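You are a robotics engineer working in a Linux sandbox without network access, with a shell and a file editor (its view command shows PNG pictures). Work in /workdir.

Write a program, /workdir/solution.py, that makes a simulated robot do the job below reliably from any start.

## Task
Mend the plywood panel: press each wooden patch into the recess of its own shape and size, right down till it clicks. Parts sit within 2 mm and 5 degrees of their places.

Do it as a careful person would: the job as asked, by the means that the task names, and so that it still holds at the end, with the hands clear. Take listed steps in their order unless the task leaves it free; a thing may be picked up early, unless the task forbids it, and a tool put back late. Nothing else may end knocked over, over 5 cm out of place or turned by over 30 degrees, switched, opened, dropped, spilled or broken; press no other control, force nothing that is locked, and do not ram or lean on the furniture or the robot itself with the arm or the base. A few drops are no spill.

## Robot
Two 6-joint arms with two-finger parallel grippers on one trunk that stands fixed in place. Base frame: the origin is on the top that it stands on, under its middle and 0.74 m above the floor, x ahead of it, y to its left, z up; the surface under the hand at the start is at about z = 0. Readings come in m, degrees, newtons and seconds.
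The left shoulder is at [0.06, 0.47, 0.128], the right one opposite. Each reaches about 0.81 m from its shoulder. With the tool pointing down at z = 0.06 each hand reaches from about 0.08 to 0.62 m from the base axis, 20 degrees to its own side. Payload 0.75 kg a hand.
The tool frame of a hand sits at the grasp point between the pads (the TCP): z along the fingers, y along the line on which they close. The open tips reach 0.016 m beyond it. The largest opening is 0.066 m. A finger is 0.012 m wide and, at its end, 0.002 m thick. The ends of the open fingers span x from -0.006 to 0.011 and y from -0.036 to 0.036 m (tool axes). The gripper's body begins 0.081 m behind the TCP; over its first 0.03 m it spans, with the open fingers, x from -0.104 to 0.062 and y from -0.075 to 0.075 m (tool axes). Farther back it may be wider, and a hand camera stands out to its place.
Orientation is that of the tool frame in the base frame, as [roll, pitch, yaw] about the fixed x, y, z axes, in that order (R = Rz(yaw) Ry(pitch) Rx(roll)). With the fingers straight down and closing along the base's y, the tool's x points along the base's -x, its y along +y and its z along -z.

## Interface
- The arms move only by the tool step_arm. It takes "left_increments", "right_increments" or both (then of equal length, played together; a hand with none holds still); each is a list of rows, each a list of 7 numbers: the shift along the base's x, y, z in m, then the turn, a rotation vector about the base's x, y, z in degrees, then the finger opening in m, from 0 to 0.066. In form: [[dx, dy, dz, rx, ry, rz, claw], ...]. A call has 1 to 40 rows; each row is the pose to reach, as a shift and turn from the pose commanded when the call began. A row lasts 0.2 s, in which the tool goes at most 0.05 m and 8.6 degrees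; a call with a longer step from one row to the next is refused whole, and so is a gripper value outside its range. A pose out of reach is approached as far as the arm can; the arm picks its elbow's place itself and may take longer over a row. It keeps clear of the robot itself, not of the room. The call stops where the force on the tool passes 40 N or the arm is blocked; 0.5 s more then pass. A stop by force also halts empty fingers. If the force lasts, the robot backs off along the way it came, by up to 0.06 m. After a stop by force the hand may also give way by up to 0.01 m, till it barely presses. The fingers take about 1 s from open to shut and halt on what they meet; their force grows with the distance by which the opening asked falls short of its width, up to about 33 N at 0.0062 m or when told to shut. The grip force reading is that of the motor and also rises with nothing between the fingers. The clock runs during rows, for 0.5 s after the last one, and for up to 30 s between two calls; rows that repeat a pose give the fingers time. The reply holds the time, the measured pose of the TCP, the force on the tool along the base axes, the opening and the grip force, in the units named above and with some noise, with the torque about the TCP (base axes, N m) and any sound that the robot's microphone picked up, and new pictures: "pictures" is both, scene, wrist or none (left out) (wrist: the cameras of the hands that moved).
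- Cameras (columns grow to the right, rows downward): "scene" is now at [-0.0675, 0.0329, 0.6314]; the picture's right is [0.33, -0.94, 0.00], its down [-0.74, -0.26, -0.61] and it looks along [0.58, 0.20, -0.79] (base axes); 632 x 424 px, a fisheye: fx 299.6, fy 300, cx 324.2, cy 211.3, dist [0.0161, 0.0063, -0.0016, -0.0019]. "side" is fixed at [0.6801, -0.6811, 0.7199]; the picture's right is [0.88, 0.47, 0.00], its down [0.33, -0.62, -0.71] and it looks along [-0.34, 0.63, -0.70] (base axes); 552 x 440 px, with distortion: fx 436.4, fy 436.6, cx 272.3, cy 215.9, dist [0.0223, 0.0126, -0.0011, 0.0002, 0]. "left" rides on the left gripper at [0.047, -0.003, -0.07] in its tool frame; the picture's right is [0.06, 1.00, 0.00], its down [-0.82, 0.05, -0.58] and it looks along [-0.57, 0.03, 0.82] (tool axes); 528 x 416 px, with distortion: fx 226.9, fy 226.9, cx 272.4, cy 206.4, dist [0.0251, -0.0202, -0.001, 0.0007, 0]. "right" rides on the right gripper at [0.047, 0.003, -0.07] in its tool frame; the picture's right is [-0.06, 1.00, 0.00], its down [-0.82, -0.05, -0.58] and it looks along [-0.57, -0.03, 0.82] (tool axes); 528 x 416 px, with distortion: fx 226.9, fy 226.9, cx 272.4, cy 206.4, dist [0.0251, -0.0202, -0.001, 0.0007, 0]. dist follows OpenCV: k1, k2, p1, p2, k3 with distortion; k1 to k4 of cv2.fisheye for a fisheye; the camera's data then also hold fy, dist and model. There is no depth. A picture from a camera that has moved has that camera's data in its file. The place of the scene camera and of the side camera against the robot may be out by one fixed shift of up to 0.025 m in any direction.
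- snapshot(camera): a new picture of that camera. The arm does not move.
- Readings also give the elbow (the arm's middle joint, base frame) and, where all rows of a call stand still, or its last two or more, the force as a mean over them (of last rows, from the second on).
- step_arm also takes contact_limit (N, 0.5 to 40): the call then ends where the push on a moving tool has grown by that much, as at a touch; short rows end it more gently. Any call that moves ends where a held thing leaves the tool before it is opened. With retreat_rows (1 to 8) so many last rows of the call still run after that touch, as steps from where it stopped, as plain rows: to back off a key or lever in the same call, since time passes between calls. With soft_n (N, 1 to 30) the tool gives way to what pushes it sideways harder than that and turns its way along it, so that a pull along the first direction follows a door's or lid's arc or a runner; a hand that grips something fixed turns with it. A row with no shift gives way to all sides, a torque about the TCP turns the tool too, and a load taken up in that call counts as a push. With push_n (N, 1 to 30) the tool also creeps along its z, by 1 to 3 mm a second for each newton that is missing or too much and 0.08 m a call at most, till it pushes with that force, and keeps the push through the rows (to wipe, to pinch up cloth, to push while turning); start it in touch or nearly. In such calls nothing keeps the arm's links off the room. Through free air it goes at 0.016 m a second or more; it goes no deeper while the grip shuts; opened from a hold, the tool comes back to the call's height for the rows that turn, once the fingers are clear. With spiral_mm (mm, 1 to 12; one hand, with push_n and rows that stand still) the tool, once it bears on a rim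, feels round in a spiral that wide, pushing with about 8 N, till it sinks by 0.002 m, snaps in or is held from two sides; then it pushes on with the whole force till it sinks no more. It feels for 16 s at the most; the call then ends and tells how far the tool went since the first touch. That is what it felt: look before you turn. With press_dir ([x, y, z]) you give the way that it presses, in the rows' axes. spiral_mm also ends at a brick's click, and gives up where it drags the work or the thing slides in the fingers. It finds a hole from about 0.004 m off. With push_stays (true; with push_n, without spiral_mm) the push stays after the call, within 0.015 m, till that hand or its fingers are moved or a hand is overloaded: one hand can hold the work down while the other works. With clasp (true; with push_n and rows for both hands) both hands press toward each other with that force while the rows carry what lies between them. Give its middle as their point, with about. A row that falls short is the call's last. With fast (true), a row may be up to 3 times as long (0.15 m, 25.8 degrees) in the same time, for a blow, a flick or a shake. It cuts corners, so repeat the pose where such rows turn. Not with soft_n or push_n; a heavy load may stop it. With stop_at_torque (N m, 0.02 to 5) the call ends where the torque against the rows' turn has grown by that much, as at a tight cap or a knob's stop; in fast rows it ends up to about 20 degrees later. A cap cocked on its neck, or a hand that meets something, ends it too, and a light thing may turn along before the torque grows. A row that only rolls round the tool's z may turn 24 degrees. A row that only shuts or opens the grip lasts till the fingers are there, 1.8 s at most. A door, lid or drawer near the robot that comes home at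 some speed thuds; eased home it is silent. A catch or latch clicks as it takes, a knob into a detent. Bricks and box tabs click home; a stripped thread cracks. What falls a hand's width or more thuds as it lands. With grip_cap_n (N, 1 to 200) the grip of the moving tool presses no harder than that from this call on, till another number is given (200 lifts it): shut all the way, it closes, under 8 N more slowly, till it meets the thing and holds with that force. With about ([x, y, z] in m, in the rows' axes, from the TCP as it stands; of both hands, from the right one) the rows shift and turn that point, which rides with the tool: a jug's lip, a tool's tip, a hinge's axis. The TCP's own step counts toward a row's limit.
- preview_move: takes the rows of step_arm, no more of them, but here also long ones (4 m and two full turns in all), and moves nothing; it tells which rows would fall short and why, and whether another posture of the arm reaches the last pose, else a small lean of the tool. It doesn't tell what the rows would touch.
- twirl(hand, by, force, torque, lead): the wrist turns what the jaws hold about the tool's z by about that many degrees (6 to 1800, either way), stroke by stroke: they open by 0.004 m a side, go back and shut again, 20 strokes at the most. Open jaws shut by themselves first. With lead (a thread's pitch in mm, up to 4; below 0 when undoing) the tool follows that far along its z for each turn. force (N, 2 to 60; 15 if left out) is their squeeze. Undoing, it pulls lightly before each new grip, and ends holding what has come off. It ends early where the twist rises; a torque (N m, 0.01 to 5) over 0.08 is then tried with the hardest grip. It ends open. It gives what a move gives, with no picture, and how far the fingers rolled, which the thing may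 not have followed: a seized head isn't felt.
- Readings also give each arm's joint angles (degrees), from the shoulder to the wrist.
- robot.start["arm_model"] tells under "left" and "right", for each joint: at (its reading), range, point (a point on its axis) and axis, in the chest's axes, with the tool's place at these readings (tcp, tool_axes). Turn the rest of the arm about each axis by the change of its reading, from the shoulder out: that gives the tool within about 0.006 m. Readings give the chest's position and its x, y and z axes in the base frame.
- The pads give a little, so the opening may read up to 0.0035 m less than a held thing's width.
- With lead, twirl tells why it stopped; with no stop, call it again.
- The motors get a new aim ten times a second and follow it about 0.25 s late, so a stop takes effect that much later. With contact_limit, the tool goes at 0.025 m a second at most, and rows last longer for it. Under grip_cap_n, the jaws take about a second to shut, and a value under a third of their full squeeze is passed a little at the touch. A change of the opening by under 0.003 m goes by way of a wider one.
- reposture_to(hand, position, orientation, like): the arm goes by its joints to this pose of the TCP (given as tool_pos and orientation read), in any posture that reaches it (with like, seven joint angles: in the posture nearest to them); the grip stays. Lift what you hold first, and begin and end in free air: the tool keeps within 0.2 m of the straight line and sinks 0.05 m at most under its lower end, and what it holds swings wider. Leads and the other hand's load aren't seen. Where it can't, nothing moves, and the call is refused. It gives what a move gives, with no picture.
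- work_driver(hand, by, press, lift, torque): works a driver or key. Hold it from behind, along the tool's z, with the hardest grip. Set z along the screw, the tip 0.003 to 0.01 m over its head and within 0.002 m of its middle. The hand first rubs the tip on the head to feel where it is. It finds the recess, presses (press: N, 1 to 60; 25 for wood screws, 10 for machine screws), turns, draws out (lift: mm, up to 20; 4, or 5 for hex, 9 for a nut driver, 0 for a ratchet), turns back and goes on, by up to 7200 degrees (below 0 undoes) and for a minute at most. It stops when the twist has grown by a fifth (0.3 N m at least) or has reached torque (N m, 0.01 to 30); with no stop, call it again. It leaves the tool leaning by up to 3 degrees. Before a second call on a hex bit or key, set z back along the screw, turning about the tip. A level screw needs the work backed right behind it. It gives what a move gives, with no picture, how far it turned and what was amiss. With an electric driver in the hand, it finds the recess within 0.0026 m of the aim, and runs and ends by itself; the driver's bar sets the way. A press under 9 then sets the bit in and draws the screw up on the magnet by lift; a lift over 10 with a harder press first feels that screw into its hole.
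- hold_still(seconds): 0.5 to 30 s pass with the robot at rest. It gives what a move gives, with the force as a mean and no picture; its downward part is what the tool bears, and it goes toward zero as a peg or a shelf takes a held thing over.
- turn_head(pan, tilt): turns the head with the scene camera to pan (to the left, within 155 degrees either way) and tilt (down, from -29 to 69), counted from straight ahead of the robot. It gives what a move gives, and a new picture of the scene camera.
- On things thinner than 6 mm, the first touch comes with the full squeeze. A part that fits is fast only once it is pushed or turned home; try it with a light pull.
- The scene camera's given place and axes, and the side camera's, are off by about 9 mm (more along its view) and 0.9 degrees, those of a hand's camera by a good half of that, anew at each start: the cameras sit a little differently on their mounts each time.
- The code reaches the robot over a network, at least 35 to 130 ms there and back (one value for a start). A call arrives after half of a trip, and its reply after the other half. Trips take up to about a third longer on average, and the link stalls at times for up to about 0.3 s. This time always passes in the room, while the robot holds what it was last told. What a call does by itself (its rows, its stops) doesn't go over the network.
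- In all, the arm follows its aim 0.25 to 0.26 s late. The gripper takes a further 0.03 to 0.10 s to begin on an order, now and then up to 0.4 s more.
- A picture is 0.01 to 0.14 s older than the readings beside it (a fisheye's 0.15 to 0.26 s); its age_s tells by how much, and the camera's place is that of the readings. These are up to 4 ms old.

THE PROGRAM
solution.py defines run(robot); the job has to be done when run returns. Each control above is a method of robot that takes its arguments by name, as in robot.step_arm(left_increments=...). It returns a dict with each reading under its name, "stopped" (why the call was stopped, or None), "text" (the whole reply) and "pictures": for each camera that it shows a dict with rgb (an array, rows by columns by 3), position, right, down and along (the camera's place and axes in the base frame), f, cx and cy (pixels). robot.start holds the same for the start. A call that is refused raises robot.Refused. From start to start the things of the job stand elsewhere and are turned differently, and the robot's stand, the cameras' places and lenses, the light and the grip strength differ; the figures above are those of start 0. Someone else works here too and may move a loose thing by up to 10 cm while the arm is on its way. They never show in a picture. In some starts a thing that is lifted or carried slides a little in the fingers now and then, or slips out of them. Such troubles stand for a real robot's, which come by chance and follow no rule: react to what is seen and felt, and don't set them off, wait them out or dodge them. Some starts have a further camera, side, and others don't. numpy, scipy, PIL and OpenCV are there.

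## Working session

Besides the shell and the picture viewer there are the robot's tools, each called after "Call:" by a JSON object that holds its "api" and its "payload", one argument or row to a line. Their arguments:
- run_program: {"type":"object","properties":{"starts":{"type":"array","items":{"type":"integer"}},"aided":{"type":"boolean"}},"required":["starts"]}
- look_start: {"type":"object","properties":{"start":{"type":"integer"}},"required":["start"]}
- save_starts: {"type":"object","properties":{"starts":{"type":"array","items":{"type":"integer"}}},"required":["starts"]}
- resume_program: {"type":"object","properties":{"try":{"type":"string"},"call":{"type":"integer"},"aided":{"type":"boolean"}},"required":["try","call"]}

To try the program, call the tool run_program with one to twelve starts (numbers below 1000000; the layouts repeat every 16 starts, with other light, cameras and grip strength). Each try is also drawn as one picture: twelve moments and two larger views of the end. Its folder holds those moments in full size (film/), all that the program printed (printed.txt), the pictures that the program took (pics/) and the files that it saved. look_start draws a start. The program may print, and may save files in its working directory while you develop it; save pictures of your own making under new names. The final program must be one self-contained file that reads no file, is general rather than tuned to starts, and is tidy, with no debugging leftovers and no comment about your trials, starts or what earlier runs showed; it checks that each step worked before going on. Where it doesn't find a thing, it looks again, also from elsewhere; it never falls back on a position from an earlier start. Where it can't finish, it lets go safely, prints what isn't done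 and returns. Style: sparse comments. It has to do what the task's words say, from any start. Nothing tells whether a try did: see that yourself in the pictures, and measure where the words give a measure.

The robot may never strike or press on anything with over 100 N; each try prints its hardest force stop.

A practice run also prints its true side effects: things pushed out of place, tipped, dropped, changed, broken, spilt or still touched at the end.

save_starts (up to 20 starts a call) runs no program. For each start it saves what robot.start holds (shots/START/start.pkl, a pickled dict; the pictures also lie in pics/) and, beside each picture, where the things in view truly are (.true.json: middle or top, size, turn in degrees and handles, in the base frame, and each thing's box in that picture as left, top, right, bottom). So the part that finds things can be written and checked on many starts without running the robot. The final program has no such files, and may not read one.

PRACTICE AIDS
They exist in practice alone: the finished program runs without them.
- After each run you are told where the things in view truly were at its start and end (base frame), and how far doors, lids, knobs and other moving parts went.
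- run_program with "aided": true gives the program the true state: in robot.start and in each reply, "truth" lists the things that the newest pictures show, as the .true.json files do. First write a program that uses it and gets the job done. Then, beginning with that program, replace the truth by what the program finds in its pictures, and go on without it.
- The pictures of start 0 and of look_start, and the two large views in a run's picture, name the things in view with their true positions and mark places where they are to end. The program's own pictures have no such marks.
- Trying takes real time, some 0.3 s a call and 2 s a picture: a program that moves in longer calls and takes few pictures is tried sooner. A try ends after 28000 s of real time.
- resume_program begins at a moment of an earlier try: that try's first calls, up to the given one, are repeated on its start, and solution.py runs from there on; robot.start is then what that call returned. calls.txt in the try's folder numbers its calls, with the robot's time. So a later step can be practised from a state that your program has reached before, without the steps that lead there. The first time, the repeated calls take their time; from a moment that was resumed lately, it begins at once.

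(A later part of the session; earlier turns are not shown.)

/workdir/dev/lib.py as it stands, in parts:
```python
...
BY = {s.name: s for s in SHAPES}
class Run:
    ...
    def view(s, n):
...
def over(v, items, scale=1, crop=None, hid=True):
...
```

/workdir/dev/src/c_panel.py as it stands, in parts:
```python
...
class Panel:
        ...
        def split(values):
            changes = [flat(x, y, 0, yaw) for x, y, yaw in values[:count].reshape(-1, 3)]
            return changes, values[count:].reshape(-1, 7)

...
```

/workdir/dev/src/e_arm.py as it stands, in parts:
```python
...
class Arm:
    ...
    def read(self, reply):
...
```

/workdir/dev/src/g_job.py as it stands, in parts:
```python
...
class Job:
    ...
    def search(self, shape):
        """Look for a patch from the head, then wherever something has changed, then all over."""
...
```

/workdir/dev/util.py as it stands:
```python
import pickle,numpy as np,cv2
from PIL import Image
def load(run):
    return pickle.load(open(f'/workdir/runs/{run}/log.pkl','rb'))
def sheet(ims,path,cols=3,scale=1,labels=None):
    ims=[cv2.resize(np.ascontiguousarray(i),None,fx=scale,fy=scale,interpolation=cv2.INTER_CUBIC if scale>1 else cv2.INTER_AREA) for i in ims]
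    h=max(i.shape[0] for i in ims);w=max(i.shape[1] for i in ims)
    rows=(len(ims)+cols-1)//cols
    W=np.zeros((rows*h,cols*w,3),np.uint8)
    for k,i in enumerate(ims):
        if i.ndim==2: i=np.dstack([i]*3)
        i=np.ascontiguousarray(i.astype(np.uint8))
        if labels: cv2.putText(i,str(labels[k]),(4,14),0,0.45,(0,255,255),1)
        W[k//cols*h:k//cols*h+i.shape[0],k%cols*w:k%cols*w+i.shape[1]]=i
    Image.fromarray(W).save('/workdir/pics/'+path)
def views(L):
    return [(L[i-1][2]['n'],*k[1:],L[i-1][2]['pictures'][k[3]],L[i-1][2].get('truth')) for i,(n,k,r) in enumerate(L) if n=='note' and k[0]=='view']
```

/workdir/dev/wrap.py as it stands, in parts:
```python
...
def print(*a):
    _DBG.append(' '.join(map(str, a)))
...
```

```bash
cd /workdir/dev; cat > story.py <<'EOF'
# per-patch story of a run, compact
import sys, re, glob
def story(d, only=None, full=False):
    L = open(d + '/dbg.txt').read().split('\n'); S = {}; cur = None
    for l in L:
        m = re.match(r'\[(\d+)\] t=.* == (.*)', l)
        if m: cur = S.setdefault(m[2], []); cur.append(f'|{m[1]}'); 
        if cur is None: continue
        if full:
            if not m and 'settle True' not in l and 'drift' not in l: cur.append(re.sub(r' +', ' ', l)[:150])
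            continue
        t = re.search(r'T\[(.*?)\] yaw \S+ tilt (\d+)', l); t = f"(z{float(t[1].split(',')[2]) * 1e3:.0f} t{t[2]})" if t else ''
        if 'DROP' in l: cur.append('DROP' + t)
        elif 'CHANGES' in l: cur.append('chg%d' % (l.count('[') - 2))
        elif 'TILTED' in l: m = re.search(r'TILTED (\S+) \[(.*?)\] tilt (\d+)', l); cur.append(f'T{m[1]}/z{float(m[2].split()[2]):.0f}/t{m[3]}')
        elif 'inspect' in l and cur[-1].startswith('T0'): cur[-1] += t
        elif '] rest' in l: cur.append('rest')
        elif '] press' in l: cur.append('CLICK' if 'CLICK' in l else 'in' if 'True' in l else 'miss')
        elif l.startswith('Setback') and 'dropped' not in l: cur.append('!' + re.sub('stopped in.*?: ', '', l.split(': ', 1)[1])[:22])
    for k, v in S.items():
        if only and k != only: continue
        if full: print('\n'.join(v))
        elif any(x[0] in 'D!Tmi' for x in v): print(d.split('/')[-1][4:], k, ' '.join(v))
if __name__ == '__main__':
    for d in sorted(glob.glob(f'/workdir/runs/{sys.argv[1]}*')):
        story(d, *( (sys.argv[2], True) if len(sys.argv) > 2 else ()))
EOF
python3 story.py 015
```

```text
start48 small round |34 DROP(z10 t90) |518 chg1 T0.88/z12/t84(z10 t90)(z10 t90) rest |543 CLICK
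start48 small boat |53 DROP(z8 t0) |317 CLICK
start48 large boat |69 DROP(z8 t0) |106 rest |127 miss CLICK
start48 medium round |87 DROP(z26 t0) |462 chg2 T0.69/z26/t16(z26 t0) T0.53/z26/t0(z26 t0) rest |495 CLICK
start48 medium boat |210 rest |233 in CLICK
start48 tiny boat |266 DROP(z26 t0) |344 chg4 T0.57/z25/t0(z26 t0) rest |373 CLICK
start48 large butterfly |283 DROP(z32 t11) |419 rest |439 CLICK
start48 small butterfly |299 DROP(z26 t0) |397 CLICK
start50 small boat |34 DROP(z13 t90) |514 chg2 T0.82/z14/t86(z13 t90)(z13 t90) !the fingers shut on no |561 !the fingers shut on no |574 !the fingers shut on no |589 !the fingers shut on no |599 !the fingers shut on no |656 !the fingers shut on no |669 !the fingers shut on no
start50 small round |48 DROP(z8 t0) |379 rest |402 CLICK
start50 tiny boat |64 DROP(z8 t0) |423 rest |443 miss miss miss miss rest |496 CLICK
start50 small butterfly |83 DROP(z8 t180) |120 rest |141 !the held thing left th |542 CLICK
start50 large butterfly |101 DROP(z8 t0) |155 rest |176 CLICK
start50 large boat |197 DROP(z26 t0) |299 chg3 T0.50/z26/t0(z26 t0) T0.56/z26/t5(z26 t0) rest |329 CLICK
start50 medium round |212 DROP(z26 t0) |532 chg1 T0.76/z26/t11(z26 t0) !a pose is out of reach |540 !a pose is out of reach |541 !a pose is out of reach |613 rest |632 CLICK
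start50 medium boat |228 DROP(z26 t0) |357 CLICK
start50 large round |246 rest |267 miss CLICK
start51 small boat |34 DROP(z8 t180) |310 CLICK
start51 small round |51 DROP(z22 t90) |330 T0.45/z15/t83(z22 t90) !it is not where it was |705 chg1 T0.45/z25/t34(z22 t89) T0.49/z26/t88(z22 t89) !it is not where it was |726 chg1 T0.51/z23/t18(z22 t89) T0.51/z17/t89(z22 t89) T0.54/z27/t52(z22 t89)(z22 t89) T0.68/z10/t51(z22 t89) T0.52/z17/t52(z22 t89) !it does not stay in on |756 T0.46/z12/t48(z22 t89) !it is not where it was |762 chg1 T0.47/z24/t19(z22 t89) T0.51/z28/t88(z22 t89) T0.48/z18/t81(z22 t89) !it is not where it was |788 chg1 T0.48/z24/t75(z22 t89) T0.56/z15/t52(z22 t89) !the fingers shut on no |817 T0.74/z14/t51(z22 t89) T0.53/z19/t16(z22 t89) T0.38/z7/t0(z22 t89) !it is not where it was
start51 medium round |108 in CLICK
start51 tiny boat |137 DROP(z8 t0) |337 rest |366 CLICK
start51 large round |156 DROP(z26 t0) |290 CLICK
start51 small butterfly |175 DROP(z37 t24) |390 chg2 T0.72/z32/t28(z31 t24)(z31 t24) rest |415 miss miss rest |459 miss miss miss miss rest |514 miss miss rest |551 miss miss rest |588 miss miss miss miss rest |645 miss miss miss miss rest
start51 large boat |240 rest |261 in CLICK
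start52 medium round |34 rest |56 !the fingers are not ro |70 T0.05/z8/t0(z8 t0) !it is not where it was |739 CLICK
start52 tiny boat |77 DROP(z24 t108) |529 chg2 T0.63/z25/t16(z23 t90) T0.64/z21/t36(z23 t90) !the force on the tool  |619 T0.58/z33/t57(z23 t90)(z23 t90) !the fingers shut on no |669 T0.60/z17/t38(z23 t90) T0.58/z15/t21(z23 t90) T0.54/z16/t37(z23 t90) T0.61/z15/t22(z23 t90) T0.63/z12/t27(z23 t90) !it does not stay in on |892 T0.42/z8/t0(z23 t78) !it is not where it was |903 chg3 T0.49/z36/t68(z23 t78) T0.45/z28/t58(z23 t78) T0.50/z14/t55(z23 t78) !a pose is out of reach |955 chg3 T0.48/z36/t69(z23 t78) T0.43/z38/t76(z23 t78) T0.48/z38/t62(z23 t78) !it is nowhere to be se |999 chg2 T0.49/z39/t68(z23 t78) T0.45/z36/t73(z23 t78) !it is nowhere to be se
start52 large butterfly |96 DROP(z26 t0) |508 T0.52/z26/t0(z26 t0) rest !the held thing left th |766 CLICK
start52 small butterfly |116 DROP(z8 t0) |437 !the force on the tool  |710 !the force on the tool  |724 !the force on the tool  |862 !the force on the tool  |877 !the force on the tool  |923 !the force on the tool  |941 !the force on the tool 
start52 large round |133 DROP(z8 t0) |390 rest |411 CLICK
start52 medium boat |149 DROP(z18 t19) |451 chg4 T0.44/z19/t0(z18 t19) T0.31/z20/t0(z18 t19) T0.25/z19/t0(z18 t19) T0.30/z20/t0(z18 t19) T0.40/z24/t0(z18 t19) !it is not where it was |802 chg2 T0.72/z17/t27(z17 t28)(z17 t28) !the fingers shut on no |821 rest |842 CLICK
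start52 small boat |166 DROP(z26 t0) |490 T0.53/z26/t42(z26 t0) !the fingers shut on no |644 T0.57/z26/t0(z26 t0) CLICK
start52 small round |183 DROP(z26 t0) |552 chg2 T0.45/z16/t64(z26 t0) T0.68/z28/t70(z26 t0)(z26 t0) rest |583 CLICK
start52 large boat |202 DROP(z8 t0) |220 rest |240 miss rest |274 miss rest |305 miss rest |339 miss miss in miss !it did not click |612 T0.38/z26/t0(z35 t21) !it is not where it was |789 chg2 T0.66/z36/t28(z35 t20) T0.48/z26/t0(z35 t20) !it is not where it was
start55 small boat |34 DROP(z26 t0) |277 chg3 T0.38/z36/t47(z26 t0) T0.52/z32/t31(z26 t0) T0.54/z29/t29(z26 t0) T0.41/z25/t0(z26 t0) !it is not where it was |529 CLICK
start55 large boat |50 rest |73 in CLICK
start55 large butterfly |109 DROP(z26 t0) |449 CLICK
start55 tiny boat |124 DROP(z10 t90) |300 T0.88/z14/t84(z10 t90) rest |325 T0.76/z14/t81(z10 t90) rest |355 T0.78/z13/t83(z10 t90) rest |381 miss miss in CLICK
start55 medium round |182 DROP(z26 t0) |428 CLICK
start55 medium boat |198 !the fingers shut on no |213 DROP(z29 t18) |549 rest |568 CLICK
start55 small butterfly |235 DROP(z33 t17) |467 chg2 T0.20/z26/t0(z33 t16) T0.53/z35/t17(z33 t16)(z33 t16) rest |502 CLICK
start62 large boat |34 DROP(z26 t0) |317 T0.61/z26/t0(z26 t0) rest |347 CLICK
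start62 small boat |52 DROP(z26 t0) |593 chg1 T0.70/z30/t38(z31 t17) T0.48/z25/t0(z31 t17) !it is not where it was |606 chg1 T0.62/z31/t19(z31 t17) T0.53/z28/t11(z31 t17) rest |636 CLICK
start62 small round |69 DROP(z8 t0) |525 rest |545 CLICK
start62 large round |135 DROP(z14 t22) |374 T0.65/z14/t17(z14 t22)(z14 t22) rest |401 miss rest |440 miss miss miss miss rest |503 CLICK
start62 tiny boat |150 DROP(z8 t180) |240 rest |261 in CLICK
start62 small butterfly |298 DROP(z8 t0) |569 CLICK
```

```bash
cd /workdir/dev; python3 story.py 015_start50 "tiny boat" | sed -n '/|443/,$p' | head -40; echo; python3 story.py 015_start62 "large round" | sed -n '/|401/,/|503/p' | grep -E "press|grip|rest"; echo; python3 story.py 015_start55 "tiny boat" | sed -n '/|300/,$p' | grep -v -E "seen  *$|grasp"
```

```text
|443
 [445] grasp right patch [160. 20. 7.5 0. 0. -79.8] r 0.501 lean 0 open 38 [ 80. 36. 77. -1. 70. -20.] 0.1s
 [447] seen tiny boat 0.86
 [447] inspect True T[0.146, 0.015, 0.008] yaw -80.0 tilt 0
 [448] grasp right patch [161.2 17.7 7.2 0. -0. 99.7] r 0.499 lean 0 open 38 [ 80. 35. 77. -1. 70. -20.] 0.1s
 [452] shut 0.0197 seen 0.72 [-2. -0.1 1.1 -0.2 0. 0.4] z 6.8
 [454] grip [-2. 0.4 1.3 -0.3 0. 0.5] [0.72, 0.74, 0.76] 0.0197 T[0.146, 0.017, 0.053] yaw -80.0 tilt 0
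 [456] grip [-2.4 0.5 1.3 -0.3 0. 0.9] [0.53, 0.53, 0.57] 0.0197 T[0.392, -0.127, 0.054] yaw -90.0 tilt 0
 [462] press False 1 [ 1.39 2.52 7.4 1.26 -0.28 0.09] [7.9, 4.1, 21.0]
 [466] grip [-2. 0.2 1.3 -0.3 0. 5.3] [0.53, 0.51, 0.58] SLID 0.0199 T[0.394, -0.128, 0.054] yaw -87.0 tilt 39
 [471] press False 1 [ 1.34 1.51 5.74 1.05 -0.14 -0.17] [9.7, 9.1, 16.3]
 [475] grip [-2. 0. 1.3 -0.3 0. 5.1] [0.55, 0.56, 0.63] 0.0199 T[0.394, -0.13, 0.058] yaw -90.0 tilt 35
 [478] press False 1 [ 2.22 0.43 6.2 0.37 -0.61 0.21] [4.6, 1.8, 19.0]
 [482] grip [-2. 0.5 1.3 -0.3 0. 9.6] [0.51, 0.54, 0.62] SLID 0.0197 T[0.394, -0.127, 0.056] yaw -87.0 tilt 33
 [485] press False 1 [ 1.84 1.28 5.58 0.62 -0.61 -0.23] [5.8, 6.1, 17.9]
 [488] rest [ 520. -320. 7.5 0. 0. 18.5] 0.0s
 [490] grip [ -2.1 0.9 6.5 -21.2 -2.6 7.4] [0.5, 0.55, 0.73] SLID 0.0197 T[0.502, -0.326, 0.057] yaw -163.0 tilt 30
|496
 [496] grasp right patch [ 520. -320. 7.5 0. 0. 18.5] r 0.476 lean 0 open 38 [18. 31. 85. -2. 66. 0.] 0.1s
 [498] seen tiny boat 0.89
 [498] inspect True T[0.505, -0.328, 0.008] yaw -162.0 tilt 0
 [498] grasp right patch [ 522.2 -322.5 7.2 -0. -0. 18.1] r 0.477 lean 0 open 38 [18. 31. 84. -1. 67. 0.] 0.1s
 [504] shut 0.0197 seen 0.79 [-2.5 -0.9 -1.9 0.6 0.5 0.1] z 6.7
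 [506] grip [-2.6 0.3 -1.6 0.5 0.5 0.1] [0.66, 0.72, 0.78] 0.0197 T[0.504, -0.327, 0.048] yaw -162.0 tilt 1
 [508] grip [-3.2 0.3 -1.6 0.4 0.6 -0.4] [0.49, 0.5, 0.55] 0.0197 T[0.392, -0.13, 0.052] yaw -90.0 tilt 1
 [511] press True CLICK 1 [ 0.03 -0.79 -0.75 0.24 -0.07 0.08] [3.2, 2.6, 8.7]

 [415] grip [-2.5 0. -0.9 0.2 -0.2 0.2] [0.79, 0.82, 0.84] 0.0383 T[0.124, -0.039, 0.05] yaw -52.0 tilt 0
 [417] grip [-2.6 0.1 -0.8 0.2 -0.2 -0.1] [0.73, 0.74, 0.75] 0.0383 T[0.391, -0.199, 0.051] yaw -85.0 tilt 0
 [421] press False 1 [ 0.79 0.32 5.36 0.61 -0.83 0.34] [-1.4, -0.4, 23.6]
 [425] grip [-2. -0.4 4.8 0.1 -0.2 0.3] [0.38, 0.67, 0.74] SLID 0.0383 T[0.393, -0.199, 0.052] yaw -79.0 tilt 42
 [426] rest [ 400. -280. 7.5 0. 0. 30.1] 0.0s
 [428] grip [-1.8 -0.2 4.9 0.1 -0.2 0.9] [0.7, 0.7, 0.75] 0.0383 T[0.391, -0.281, 0.051] yaw -97.0 tilt 41
 [454] grip [-2.5 0.1 -0.7 0.3 0.2 -0.2] [0.82, 0.82, 0.83] 0.0383 T[0.391, -0.284, 0.047] yaw -106.0 tilt 0
 [456] grip [-2.6 0.1 -0.6 0.3 0.1 6.2] [0.72, 0.72, 0.74] 0.0383 T[0.394, -0.2, 0.05] yaw -90.0 tilt 0
 [462] press False 1 [ 1.75 1.97 5.47 1.08 -0.73 -0.17] [0.1, 1.7, 20.6]
 [466] grip [-1.3 -0. -0.4 0.2 0.2 2.5] [0.61, 0.69, 0.83] 0.0383 T[0.31, -0.119, 0.052] yaw -90.0 tilt 31
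 [470] press False 1 [ 1.78 1.95 3.62 1.34 -0.51 -0.31] [4.6, 2.7, 14.2]
 [474] grip [-1.6 -0.1 -0.3 0.2 0.2 2.7] [0.69, 0.68, 0.72] 0.0383 T[0.391, -0.199, 0.05] yaw -90.0 tilt 12
 [482] press False 4 [ 2.72 2.3 -3.13 0.41 -1.38 0.02] [1.4, 2.4, 21.9]
 [486] grip [ 2.1 -0.3 -0.3 0.2 0.2 7.8] [0.43, 0.45, 0.54] SLID 0.0383 T[0.391, -0.203, 0.056] yaw -91.0 tilt 10
 [491] press False 2 [ 2.13 2.79 -0.88 0.3 -1.05 -0. ] [3.1, 2.6, 13.0]
 [494] rest [ 355. -280. 7.5 0. 0. 33.8] 0.0s
 [496] grip [ 0.8 -0.4 -0.3 0.3 0.2 7.8] [0.39, 0.48, 0.57] 0.0383 T[0.341, -0.282, 0.056] yaw -109.0 tilt 1

|300
 [304] TILTED 0.88 [228.9 263.6 14.4 52.6 21.9 113.9] tilt 84
 [305] inspect True T[0.23, 0.253, 0.01] yaw 114.0 tilt 90
 [312] shut 0.0143 seen 0.9 [ -4.6 -1.2 -1.4 -0.3 56.9 -178.6] z 14.3
 [314] grip [ -4.7 5.3 -8.1 0.8 -40.1 -179.9] [0.7, 0.73, 0.74] 0.0143 T[0.231, 0.253, 0.045] yaw 113.0 tilt 90
 [317] rest [160. 20. 7.5 0. 0. 102.1] 0.1s
 [319] grip [ -4.7 5.3 -8.1 0.8 -40.1 -179.9] [0.7, 0.73, 0.74] 0.0143 T[0.159, 0.01, 0.054] yaw 109.0 tilt 45
|325
 [329] seen large butterfly 0.55
 [331] TILTED 0.76 [153.8 10.4 14.2 54.7 14.8 103.7] tilt 81
 [332] inspect True T[0.153, 0.002, 0.01] yaw 104.0 tilt 90
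 [339] shut 0.0143 seen 0.84 [ -1.2 0.2 1.2 -0.4 -56.7 -2.6] z 18.4
 [341] grip [-1.3 -6.3 -5.5 0.8 40. -0.5] [0.7, 0.73, 0.74] 0.0143 T[0.153, 0.002, 0.044] yaw 104.0 tilt 92
 [343] rest [160. 20. 7.5 0. 0. 78.1] 0.0s
 [345] grip [-1.3 -6.3 -5.5 0.8 40. -0.5] [0.7, 0.73, 0.74] 0.0143 T[0.155, 0.012, 0.054] yaw 82.0 tilt 48
|355
 [360] TILTED 0.78 [ 150.7 21.1 12.9 -54.9 14.9 -103.9] tilt 83
 [361] inspect True T[0.149, 0.012, 0.01] yaw 76.0 tilt 90
 [368] shut 0.0143 seen 0.72 [ -3.3 0.1 5.2 0. 56.8 -179. ] z 18.2
 [370] grip [ -3.3 6.7 -1.4 0.3 -40.4 179.9] [0.7, 0.73, 0.74] 0.0143 T[0.15, 0.01, 0.047] yaw 75.0 tilt 90
 [372] rest [145. -60. 7.5 0. 0. 77.9] 0.0s
 [375] grip [ -3.3 6.7 -1.4 0.3 -40.4 179.9] [0.7, 0.73, 0.74] 0.0143 T[0.137, -0.071, 0.054] yaw -97.0 tilt 135
|381
 [387] seen tiny boat 0.91
 [387] inspect True T[0.145, -0.072, 0.008] yaw -95.0 tilt 180
 [394] shut 0.02 seen 0.8 [-2.5 1.3 1.1 -0.2 -0.2 -0.1] z 7.8
 [396] grip [-2.3 0.1 1.4 -0.3 -0.2 -0.1] [0.68, 0.75, 0.77] 0.02 T[0.145, -0.072, 0.051] yaw -95.0 tilt 179
 [398] grip [ 0.7 0.4 1.4 -0.3 -0.2 4.2] [0.34, 0.28, 0.32] SLID 0.02 T[0.393, -0.227, 0.051] yaw -90.0 tilt 180
 [402] press False 1 [1.21 1.71 3.97 0.75 0.13 0.09] [1.9, 1.6, 14.3]
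 [406] grip [-0.7 -0.2 1.4 -0.3 -0.2 6. ] [0.35, 0.36, 0.36] SLID 0.02 T[0.394, -0.23, 0.052] yaw -94.0 tilt 179
 [409] press False 1 [ 1.15 0.3 3.3 0.18 -0.21 -0.17] [4.2, 2.9, 18.7]
 [413] grip [-0.4 -0.3 1.4 -0.4 -0.2 6.9] [0.42, 0.43, 0.5] 0.02 T[0.395, -0.228, 0.054] yaw -95.0 tilt 179
 [420] press True 3 [ 0.66 1.18 1.13 1.04 -0.29 0.14] [0.6, 0.3, 23.3]
 [426] press True CLICK 1 [-0.43 -0.26 -0.5 0.03 -0.12 0.05] [-2.7, -2.2, 6.4]
```

```bash
cd /workdir/dev; cat > b5.py <<'EOF'
# show looks with the held patch / known things drawn
from lib import *
ims = []; labs = []
for a in sys.argv[1:]:
    name, ns = a.split(':'); R = Run(name)
    for n in map(int, ns.split(',')):
        v = R.view(n); items = []
        if n in R.grips: items.append((BY[R.grips[n][2]], v.tip @ R.grips[n][4], (0, 255, 0)))
        ims.append(over(v, items, hid=False)); labs.append(f'{name} {n}')
sheet(ims, 'b5.png', 3, 1, labs)
EOF
python3 story.py 015_start52 "small butterfly" | sed -n '/|437/,/|710/p'; python3 story.py 015_start50 "small boat" | sed -n '/|514/,/|574/p'; python3 story.py 015_start50 "medium round" | sed -n '/|532/,/|541/p'; python3 b5.py 15.50:456,466 15.62:417,456 15.55:398 15.52:440
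```

```text
|437
 [439] grasp left patch [127.7 109.3 7.5 0. -0. 81.6] r 0.39 lean 0 open 30 [ 79. 17. 108. -5. 55. -21.] 0.1s
 [441] seen small butterfly 0.91
 [441] inspect True T[0.146, 0.098, 0.008] yaw -98.0 tilt 0
 [442] grasp left patch [127.7 109. 7.4 -0. -0. 82.1] r 0.39 lean 0 open 30 [ 79. 17. 108. -5. 55. -20.] 0.1s
Setback with the small butterfly patch: stopped in row 2 (left hand): the force on the tool passed its limit at 46 N (the readings are from after the 
|710
|514
 [514] SEARCH
 [516] seen small butterfly 0.64, medium round 0.50
 [516] CHANGES [[200.0, -132.0], [461.0, -95.0]]
 [518] seen small butterfly 0.67
 [520] TILTED 0.82 [ 196.3 -131.5 14.5 -39.9 40.9 -135.1] tilt 86
 [521] inspect True T[0.18, -0.133, 0.013] yaw -135.0 tilt 90
 [521] grasp right patch [ 196.3 -131.5 14.5 -39.9 40.9 -135.1] r 0.363 lean 0 open 34 [ 70. 12. 114. -1. 56. 26.] 0.1s
 [523] seen small butterfly 0.54
 [523] inspect True T[0.18, -0.133, 0.013] yaw -135.0 tilt 90
 [523] grasp right patch [ 194.8 -133.3 27.4 -39.8 40.9 -135.3] r 0.361 lean 0 open 34 [ 70. 10. 114. -1. 58. 26.] 0.1s
 [528] shut 0.0 seen 0.39 [ -5.8 1.8 -1.7 0. 57.1 -179.7] z 25.3
Setback with the small boat patch: the fingers shut on nothing
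|561
 [561] grasp right patch [ 194.8 -133.3 27.4 -39.8 40.9 -135.3] r 0.361 lean 0 open 34 [ 70. 10. 114. -1. 58. 26.] 0.1s
 [563] seen 
 [563] inspect True T[0.18, -0.133, 0.013] yaw -135.0 tilt 90
 [563] grasp right patch [ 194.6 -133.6 32.7 -39.8 41. -135.4] r 0.361 lean 0 open 34 [ 70. 10. 113. -1. 59. 26.] 0.1s
 [570] shut 0.0 seen 0.37 [ -4.3 -0.1 -1.6 -0.2 57. -179.8] z 31.5
Setback with the small boat patch: the fingers shut on nothing
|574
|532
 [532] SEARCH
 [534] seen small butterfly 0.65, medium round 0.50
 [534] CHANGES [[461.0, -94.0]]
 [536] seen 
 [538] TILTED 0.76 [459.3 -99.8 25.5 4.4 10.3 48.1] tilt 11
 [539] inspect True T[0.443, -0.104, 0.026] yaw 123.0 tilt 0
 [539] grasp right patch [459.3 -99.8 25.5 4.4 10.3 48.1] r 0.539 lean -11 open 50 [45. 54. 39. -6. 99. -3.] 0.2s
Setback with the medium round patch: a pose is out of reach
|540
 [540] grasp right patch [459.3 -99.8 25.5 4.4 10.3 48.1] r 0.539 lean -11 open 50 [45. 54. 39. -6. 99. -3.] 0.2s
Setback with the medium round patch: a pose is out of reach
|541Traceback (most recent call last):
  File "/workdir/dev/b5.py", line 7, in <module>
    v = R.view(n); items = []
  File "/workdir/dev/lib.py", line 23, in view
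    v = View(s.calls[n][2]['pictures']['scene'])
             ~~~~~~~~~~~~~~~~~~~~~~~~~^^^^^^^^^
KeyError: 'scene'
```

View /workdir/pics/b5.png

```text
The path /workdir/pics/b5.png does not exist. Please provide a valid path.
```

```bash
cd /workdir/dev; python3 b5.py 15.50:456,466 15.62:417,456 15.55:398 15.52:441
```

```text
(no output)
```

View /workdir/pics/b5.png

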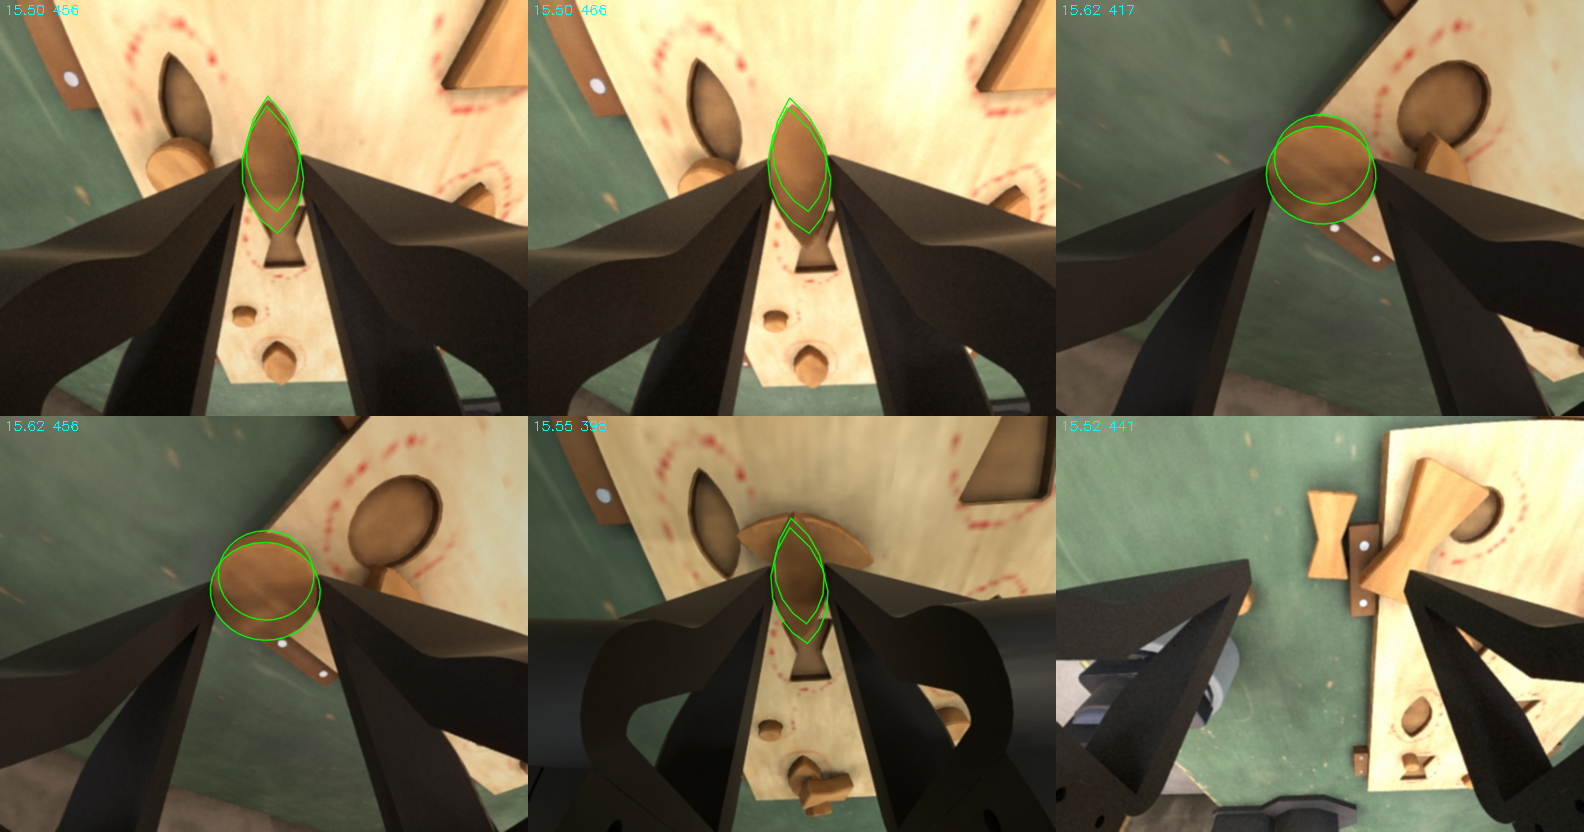

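```bash
cd /workdir/dev && wc -l src/* && cat mk.sh && cat src/a_base.py src/b_view.py
```

```text
  195 src/a_base.py
   96 src/b_view.py
  157 src/c_panel.py
  172 src/d_patch.py
  276 src/e_arm.py
  130 src/f_plan.py
  373 src/g_job.py
 1399 total
cd /workdir/dev
if [ "$1" = final ]; then cat src/[a-g]_*.py > ../solution.py; elif [ "$1" = drop ]; then cat src/[a-g]_*.py wrap.py wrap2.py wrap3.py > ../solution.py; else cat src/[a-g]_*.py wrap.py wrap2.py > ../solution.py; fi
cd ..; python3 -c "import solution"; rm -rf __pycache__
"""Mend the plywood panel: press every patch into its own recess till it clicks.

The panel is the measuring standard: its edges and recesses place the head camera and
calibrate both arms. Places are in metres, with the table top at z = 0.
"""
from contextlib import suppress
from copy import copy
from dataclasses import dataclass
from functools import lru_cache
from itertools import product

import cv2
import numpy as np
from scipy.optimize import linear_sum_assignment
from scipy.spatial import cKDTree
from scipy.spatial.transform import Rotation

PANEL_SIZE = (0.46, 0.24)
PANEL_TOP = 0.018
THICKNESS = 0.015
RECESS_DEPTH = 0.006
CHAMFER = 0.001
RIM_GAP = 0.0011
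TABLE_MIDDLE, TABLE_EXTENT = (0.37, 0.0), (0.42, 0.64)
TIP_REACH = 0.016
PAD_OFFSET = 0.003
WIDE_OPEN = 0.066
HOVER = 0.07
CARRY_HEIGHT = 0.05
CELL = 0.002
GLARE = 0.4  # pixels by which a bright face spreads over its dark border
UP = np.array([0.0, 0.0, 1.0])
DEG = np.pi / 180
ON_EDGE = 55 * DEG


# ---------------------------------------------------------------- geometry

def turn(vector):
    return cv2.Rodrigues(np.array(vector, float))[0]


def turn_vector(matrix):
    return Rotation.from_matrix(matrix[:3, :3]).as_rotvec()


def frame(position=(0, 0, 0), vector=(0, 0, 0)):
    pose = np.eye(4)
    pose[:3, :3], pose[:3, 3] = turn(vector), position
    return pose


def flat(x, y, z, yaw=0.0):
    return frame((x, y, z), (0, 0, yaw))


def raised(pose, height):
    return frame(UP * height) @ pose


def nudged(pose, change):
    """The pose shifted by change[:3] and turned about its own origin by change[3:6]."""
    moved = pose.copy()
    moved[:3, :3] = turn(change[3:6]) @ pose[:3, :3]
    moved[:3, 3] += change[:3]
    return moved


def difference(goal, pose):
    return np.r_[goal[:3, 3] - pose[:3, 3], turn_vector(goal[:3, :3] @ pose[:3, :3].T)]


def carry(pose, points):
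    return points @ pose[:3, :3].T + pose[:3, 3]


def local(pose, points):
    return (points - pose[:3, 3]) @ pose[:3, :3]


def yaw_of(pose):
    return np.arctan2(pose[1, 0], pose[0, 0])


def bearing(vector):
    return np.arctan2(vector[1], vector[0])


def heading(angle):
    return np.array([np.cos(angle), np.sin(angle)])


def tilt_of(pose):
    return np.arccos(min(abs(pose[2, 2]), 1))


def wrapped(angle, period=2 * np.pi):
    return (angle + period / 2) % period - period / 2


def unit(vectors):
    return vectors / (np.linalg.norm(vectors, axis=-1, keepdims=True) + 1e-12)


def at_height(points, z):
    return np.concatenate([points, np.full(points.shape[:-1] + (1,), z)], -1)


def robust_fit(errors, start, spread, scale, rounds=3):
    """Gauss-Newton with Cauchy weights and a zero-mean prior; gives values and information."""
    values, spread = np.array(start, float), np.array(spread, float)
    for _ in range(rounds):
        now = errors(values)
        slope = np.array([errors(values + step) - now for step in np.diag(spread * 1e-3)]).T * 1e3
        weight = 1 / (scale ** 2 + now ** 2)
        information = slope.T @ (slope * weight[:, None])
        pull = slope.T @ (weight * now) + values / spread
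        values = values - spread * np.linalg.solve(information + np.eye(len(values)), pull)
    return values, information / np.outer(spread, spread)


@dataclass(frozen=True)
class Shape:
    name: str
    kind: str
    length: float
    width: float

    def corners(self):
        """The outline, counter-clockwise, with the long axis along x."""
        a, b = self.length / 2, self.width / 2
        if self.kind == "round":
            half = a * heading(np.arange(16) * np.pi / 16).T
        elif self.kind == "boat":
            radius = (a * a + b * b) / (2 * b)
            arc = np.arcsin(a / radius) * np.linspace(1, -1, 7)[:-1]
            half = np.c_[radius * np.sin(arc), radius * np.cos(arc) - radius + b]
        elif self.kind == "butterfly":
            half = np.array([[a, -b], [a, b], [0, b / 2]])
        else:
            half = np.array([[a, -b], [a, b]])
        return np.r_[half, -half]

    @lru_cache(maxsize=None)
    def rim(self, count):
        """About so many points along the outline, with their outward normals."""
        corners = self.corners()
        sides = np.roll(corners, -1, 0) - corners
        lengths = np.linalg.norm(sides, axis=1)
        shares = np.maximum(1, np.round(count * lengths / lengths.sum())).astype(int)
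        along = np.concatenate([(np.arange(n) + 1) / (n + 1) for n in shares])
        sides = np.repeat(sides, shares, 0)
        points = np.repeat(corners, shares, 0) + sides * along[:, None]
        return at_height(points, 0.0), at_height(unit(sides[:, ::-1] * [1, -1]), 0.0)

    def body(self, pose):
        return carry(pose, np.vstack([at_height(self.corners(), z * THICKNESS) for z in (-0.5, 0.5)]))

    def gap(self, pose, points):
        """The least distance of these points from the outline, seen from above; negative inside."""
        shadow = np.float32(self.body(pose)[:, :2] * 1000)
        outline = cv2.convexHull(shadow) if tilt_of(pose) > 10 * DEG else shadow[:len(shadow) // 2]
        return min((-cv2.pointPolygonTest(outline, spot, True) / 1000
                    for spot in (points[:, :2] * 1000).tolist()), default=1.0)

    def girth(self):
        """The opening of fingers that hold it squarely across its middle."""
        return self.width / 2 + 0.003 if self.kind == "butterfly" else self.width - 0.0013

    def moments(self):
        return blob_moments(self.corners())[2]


BOARD = Shape("panel", "rectangle", *PANEL_SIZE)
SHAPES = (
    Shape("large boat", "boat", 0.096, 0.038),
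    Shape("medium boat", "boat", 0.079, 0.032),
    Shape("small boat", "boat", 0.063, 0.026),
    Shape("tiny boat", "boat", 0.048, 0.021),
    Shape("large butterfly", "butterfly", 0.074, 0.040),
    Shape("small butterfly", "butterfly", 0.054, 0.030),
    Shape("large round", "round", 0.040, 0.040),
    Shape("medium round", "round", 0.030, 0.030),
    Shape("small round", "round", 0.020, 0.020),
)


def blob_moments(polygon):
    """Centre, direction of the long axis, and the spreads along and across it."""
    m = cv2.moments(np.float32(polygon * 1000))
    spreads, axes = np.linalg.eigh(np.array([[m["mu20"], m["mu11"]], [m["mu11"], m["mu02"]]]))
    centre = np.array([m["m10"], m["m01"]]) / m["m00"]
    return centre / 1000, bearing(axes[:, 1]), np.sqrt(abs(spreads[::-1]) / m["m00"]) / 1000


# ---------------------------------------------------------------- pictures

def disc(radius):
    return cv2.getStructuringElement(cv2.MORPH_ELLIPSE, (2 * radius + 1, 2 * radius + 1))


def sample(image, pixels, method=cv2.INTER_LINEAR):
    pixels = np.float32(np.clip(pixels, -1e4, 1e4))
    return cv2.remap(image, pixels[..., 0], pixels[..., 1], method, borderMode=cv2.BORDER_REPLICATE)


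def grid_round(middle, extent):
    low, high = np.subtract(middle, extent), np.add(middle, extent)
    return np.stack(np.meshgrid(np.arange(low[0], high[0], CELL), np.arange(low[1], high[1], CELL)), -1)


def outlines(mask, grid):
    """The borders of the sizeable blobs in a mask that lies on this grid of places."""
    mask = cv2.morphologyEx(np.uint8(mask), cv2.MORPH_OPEN, disc(2))
    found = cv2.findContours(mask, cv2.RETR_EXTERNAL, cv2.CHAIN_APPROX_NONE)[0]
    return [grid[line[:, 0, 1], line[:, 0, 0]] for line in sorted(found, key=cv2.contourArea, reverse=True)
            if cv2.contourArea(line) > 20]


class View:
    """One picture, its lens and the best known pose of its camera."""

    def __init__(self, picture):
        self.rgb = cv2.GaussianBlur(np.float32(picture["rgb"]), (0, 0), 0.7)
        axes = np.array([picture["right"], picture["down"], picture["along"]], float).T
        self.pose = frame(picture["position"], turn_vector(axes))
        self.focal = np.array([picture["f"], picture.get("fy", picture["f"])], float)
        self.centre = np.array([picture["cx"], picture["cy"]], float)
        self.dist = np.r_[picture.get("dist", ()), np.zeros(5)][:5]
        self.fisheye = picture.get("model") == "fisheye"
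        self.soft = cv2.GaussianBlur(self.rgb, (0, 0), 1.2)
        red, green, blue = cv2.split(np.log(self.rgb + 4))
        warmth, burnt_out = red - (green + blue) / 2, np.clip((self.rgb[..., 0] - 210) / 30, 0, 1)
        self.warmth = np.dstack([warmth + 0.25 * burnt_out, warmth])  # against the table, against the panel
        self.hidden = np.ones(warmth.shape, np.uint8)
        self.hidden[3:-3, 3:-3] = 0

    def without(self, bodies):
        """This view, blind where it shows the convex bodies with these corners."""
        view = copy(self)
        view.hidden = self.hidden.copy()
        for corners in bodies:
            hull = [cv2.convexHull(np.int32(self.project(corners)))]
            cv2.fillPoly(view.hidden, hull, 1)
            cv2.polylines(view.hidden, hull, True, 1, 7)
        return view

    def project(self, points, pose=None):
        seen = local(self.pose if pose is None else pose, points)
        depth = np.maximum(seen[..., 2], 1e-3)
        x, y = seen[..., 0] / depth, seen[..., 1] / depth
        square, k = x * x + y * y + 1e-12, self.dist
        if self.fisheye:
            angle = np.arctan(np.sqrt(square))
            gain = angle * np.polyval([k[3], k[2], k[1], k[0], 1], angle ** 2) / np.sqrt(square)
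            u, v = x * gain, y * gain
        else:
            capped = np.minimum(square, 2.6)
            gain = 1 + capped * (k[0] + capped * (k[1] + capped * k[4]))
            u = x * gain + 2 * k[2] * x * y + k[3] * (square + 2 * x * x)
            v = y * gain + 2 * k[3] * x * y + k[2] * (square + 2 * y * y)
        return np.stack([u, v], -1) * self.focal + self.centre

    def shows(self, points):
        return sample(self.hidden, self.project(points)[None], cv2.INTER_NEAREST)[0] == 0

    def crossings(self, points, normals, axis=UP):
        """The pixels of outline points and the outline's outward direction at each."""
        pixels = self.project(points)
        along = unit(self.project(points + 1e-4 * np.cross(axis, normals)) - pixels)
        across = along[:, ::-1] * [1, -1]
        outward = self.project(points + 1e-4 * normals) - pixels
        return pixels, across * np.sign(np.sum(across * outward, 1, keepdims=True))


def peaks(steps, strength, allowed):
    """Sub-pixel place and height of the highest allowed local maximum in each row."""
    before, middle, after = strength[:, :-2], strength[:, 1:-1], strength[:, 2:]
    score = middle * allowed[:, 1:-1] * (middle >= before) * (middle >= after)
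    best = np.arange(len(score)), score.argmax(1)
    bend = np.minimum(before[best] - 2 * middle[best] + after[best], -1e-6)
    shift = np.clip((before[best] - after[best]) / bend / 2, -1, 1)
    return steps[1:-1][best[1]] + shift * (steps[1] - steps[0]), score[best]


def misfit(view, points, edges, pose=None):
    """Pixel distances of model points from the edges found for them."""
    found, pixels, across = edges
    return np.sum((view.project(points[found], pose) - pixels[found]) * across[found], 1)
```

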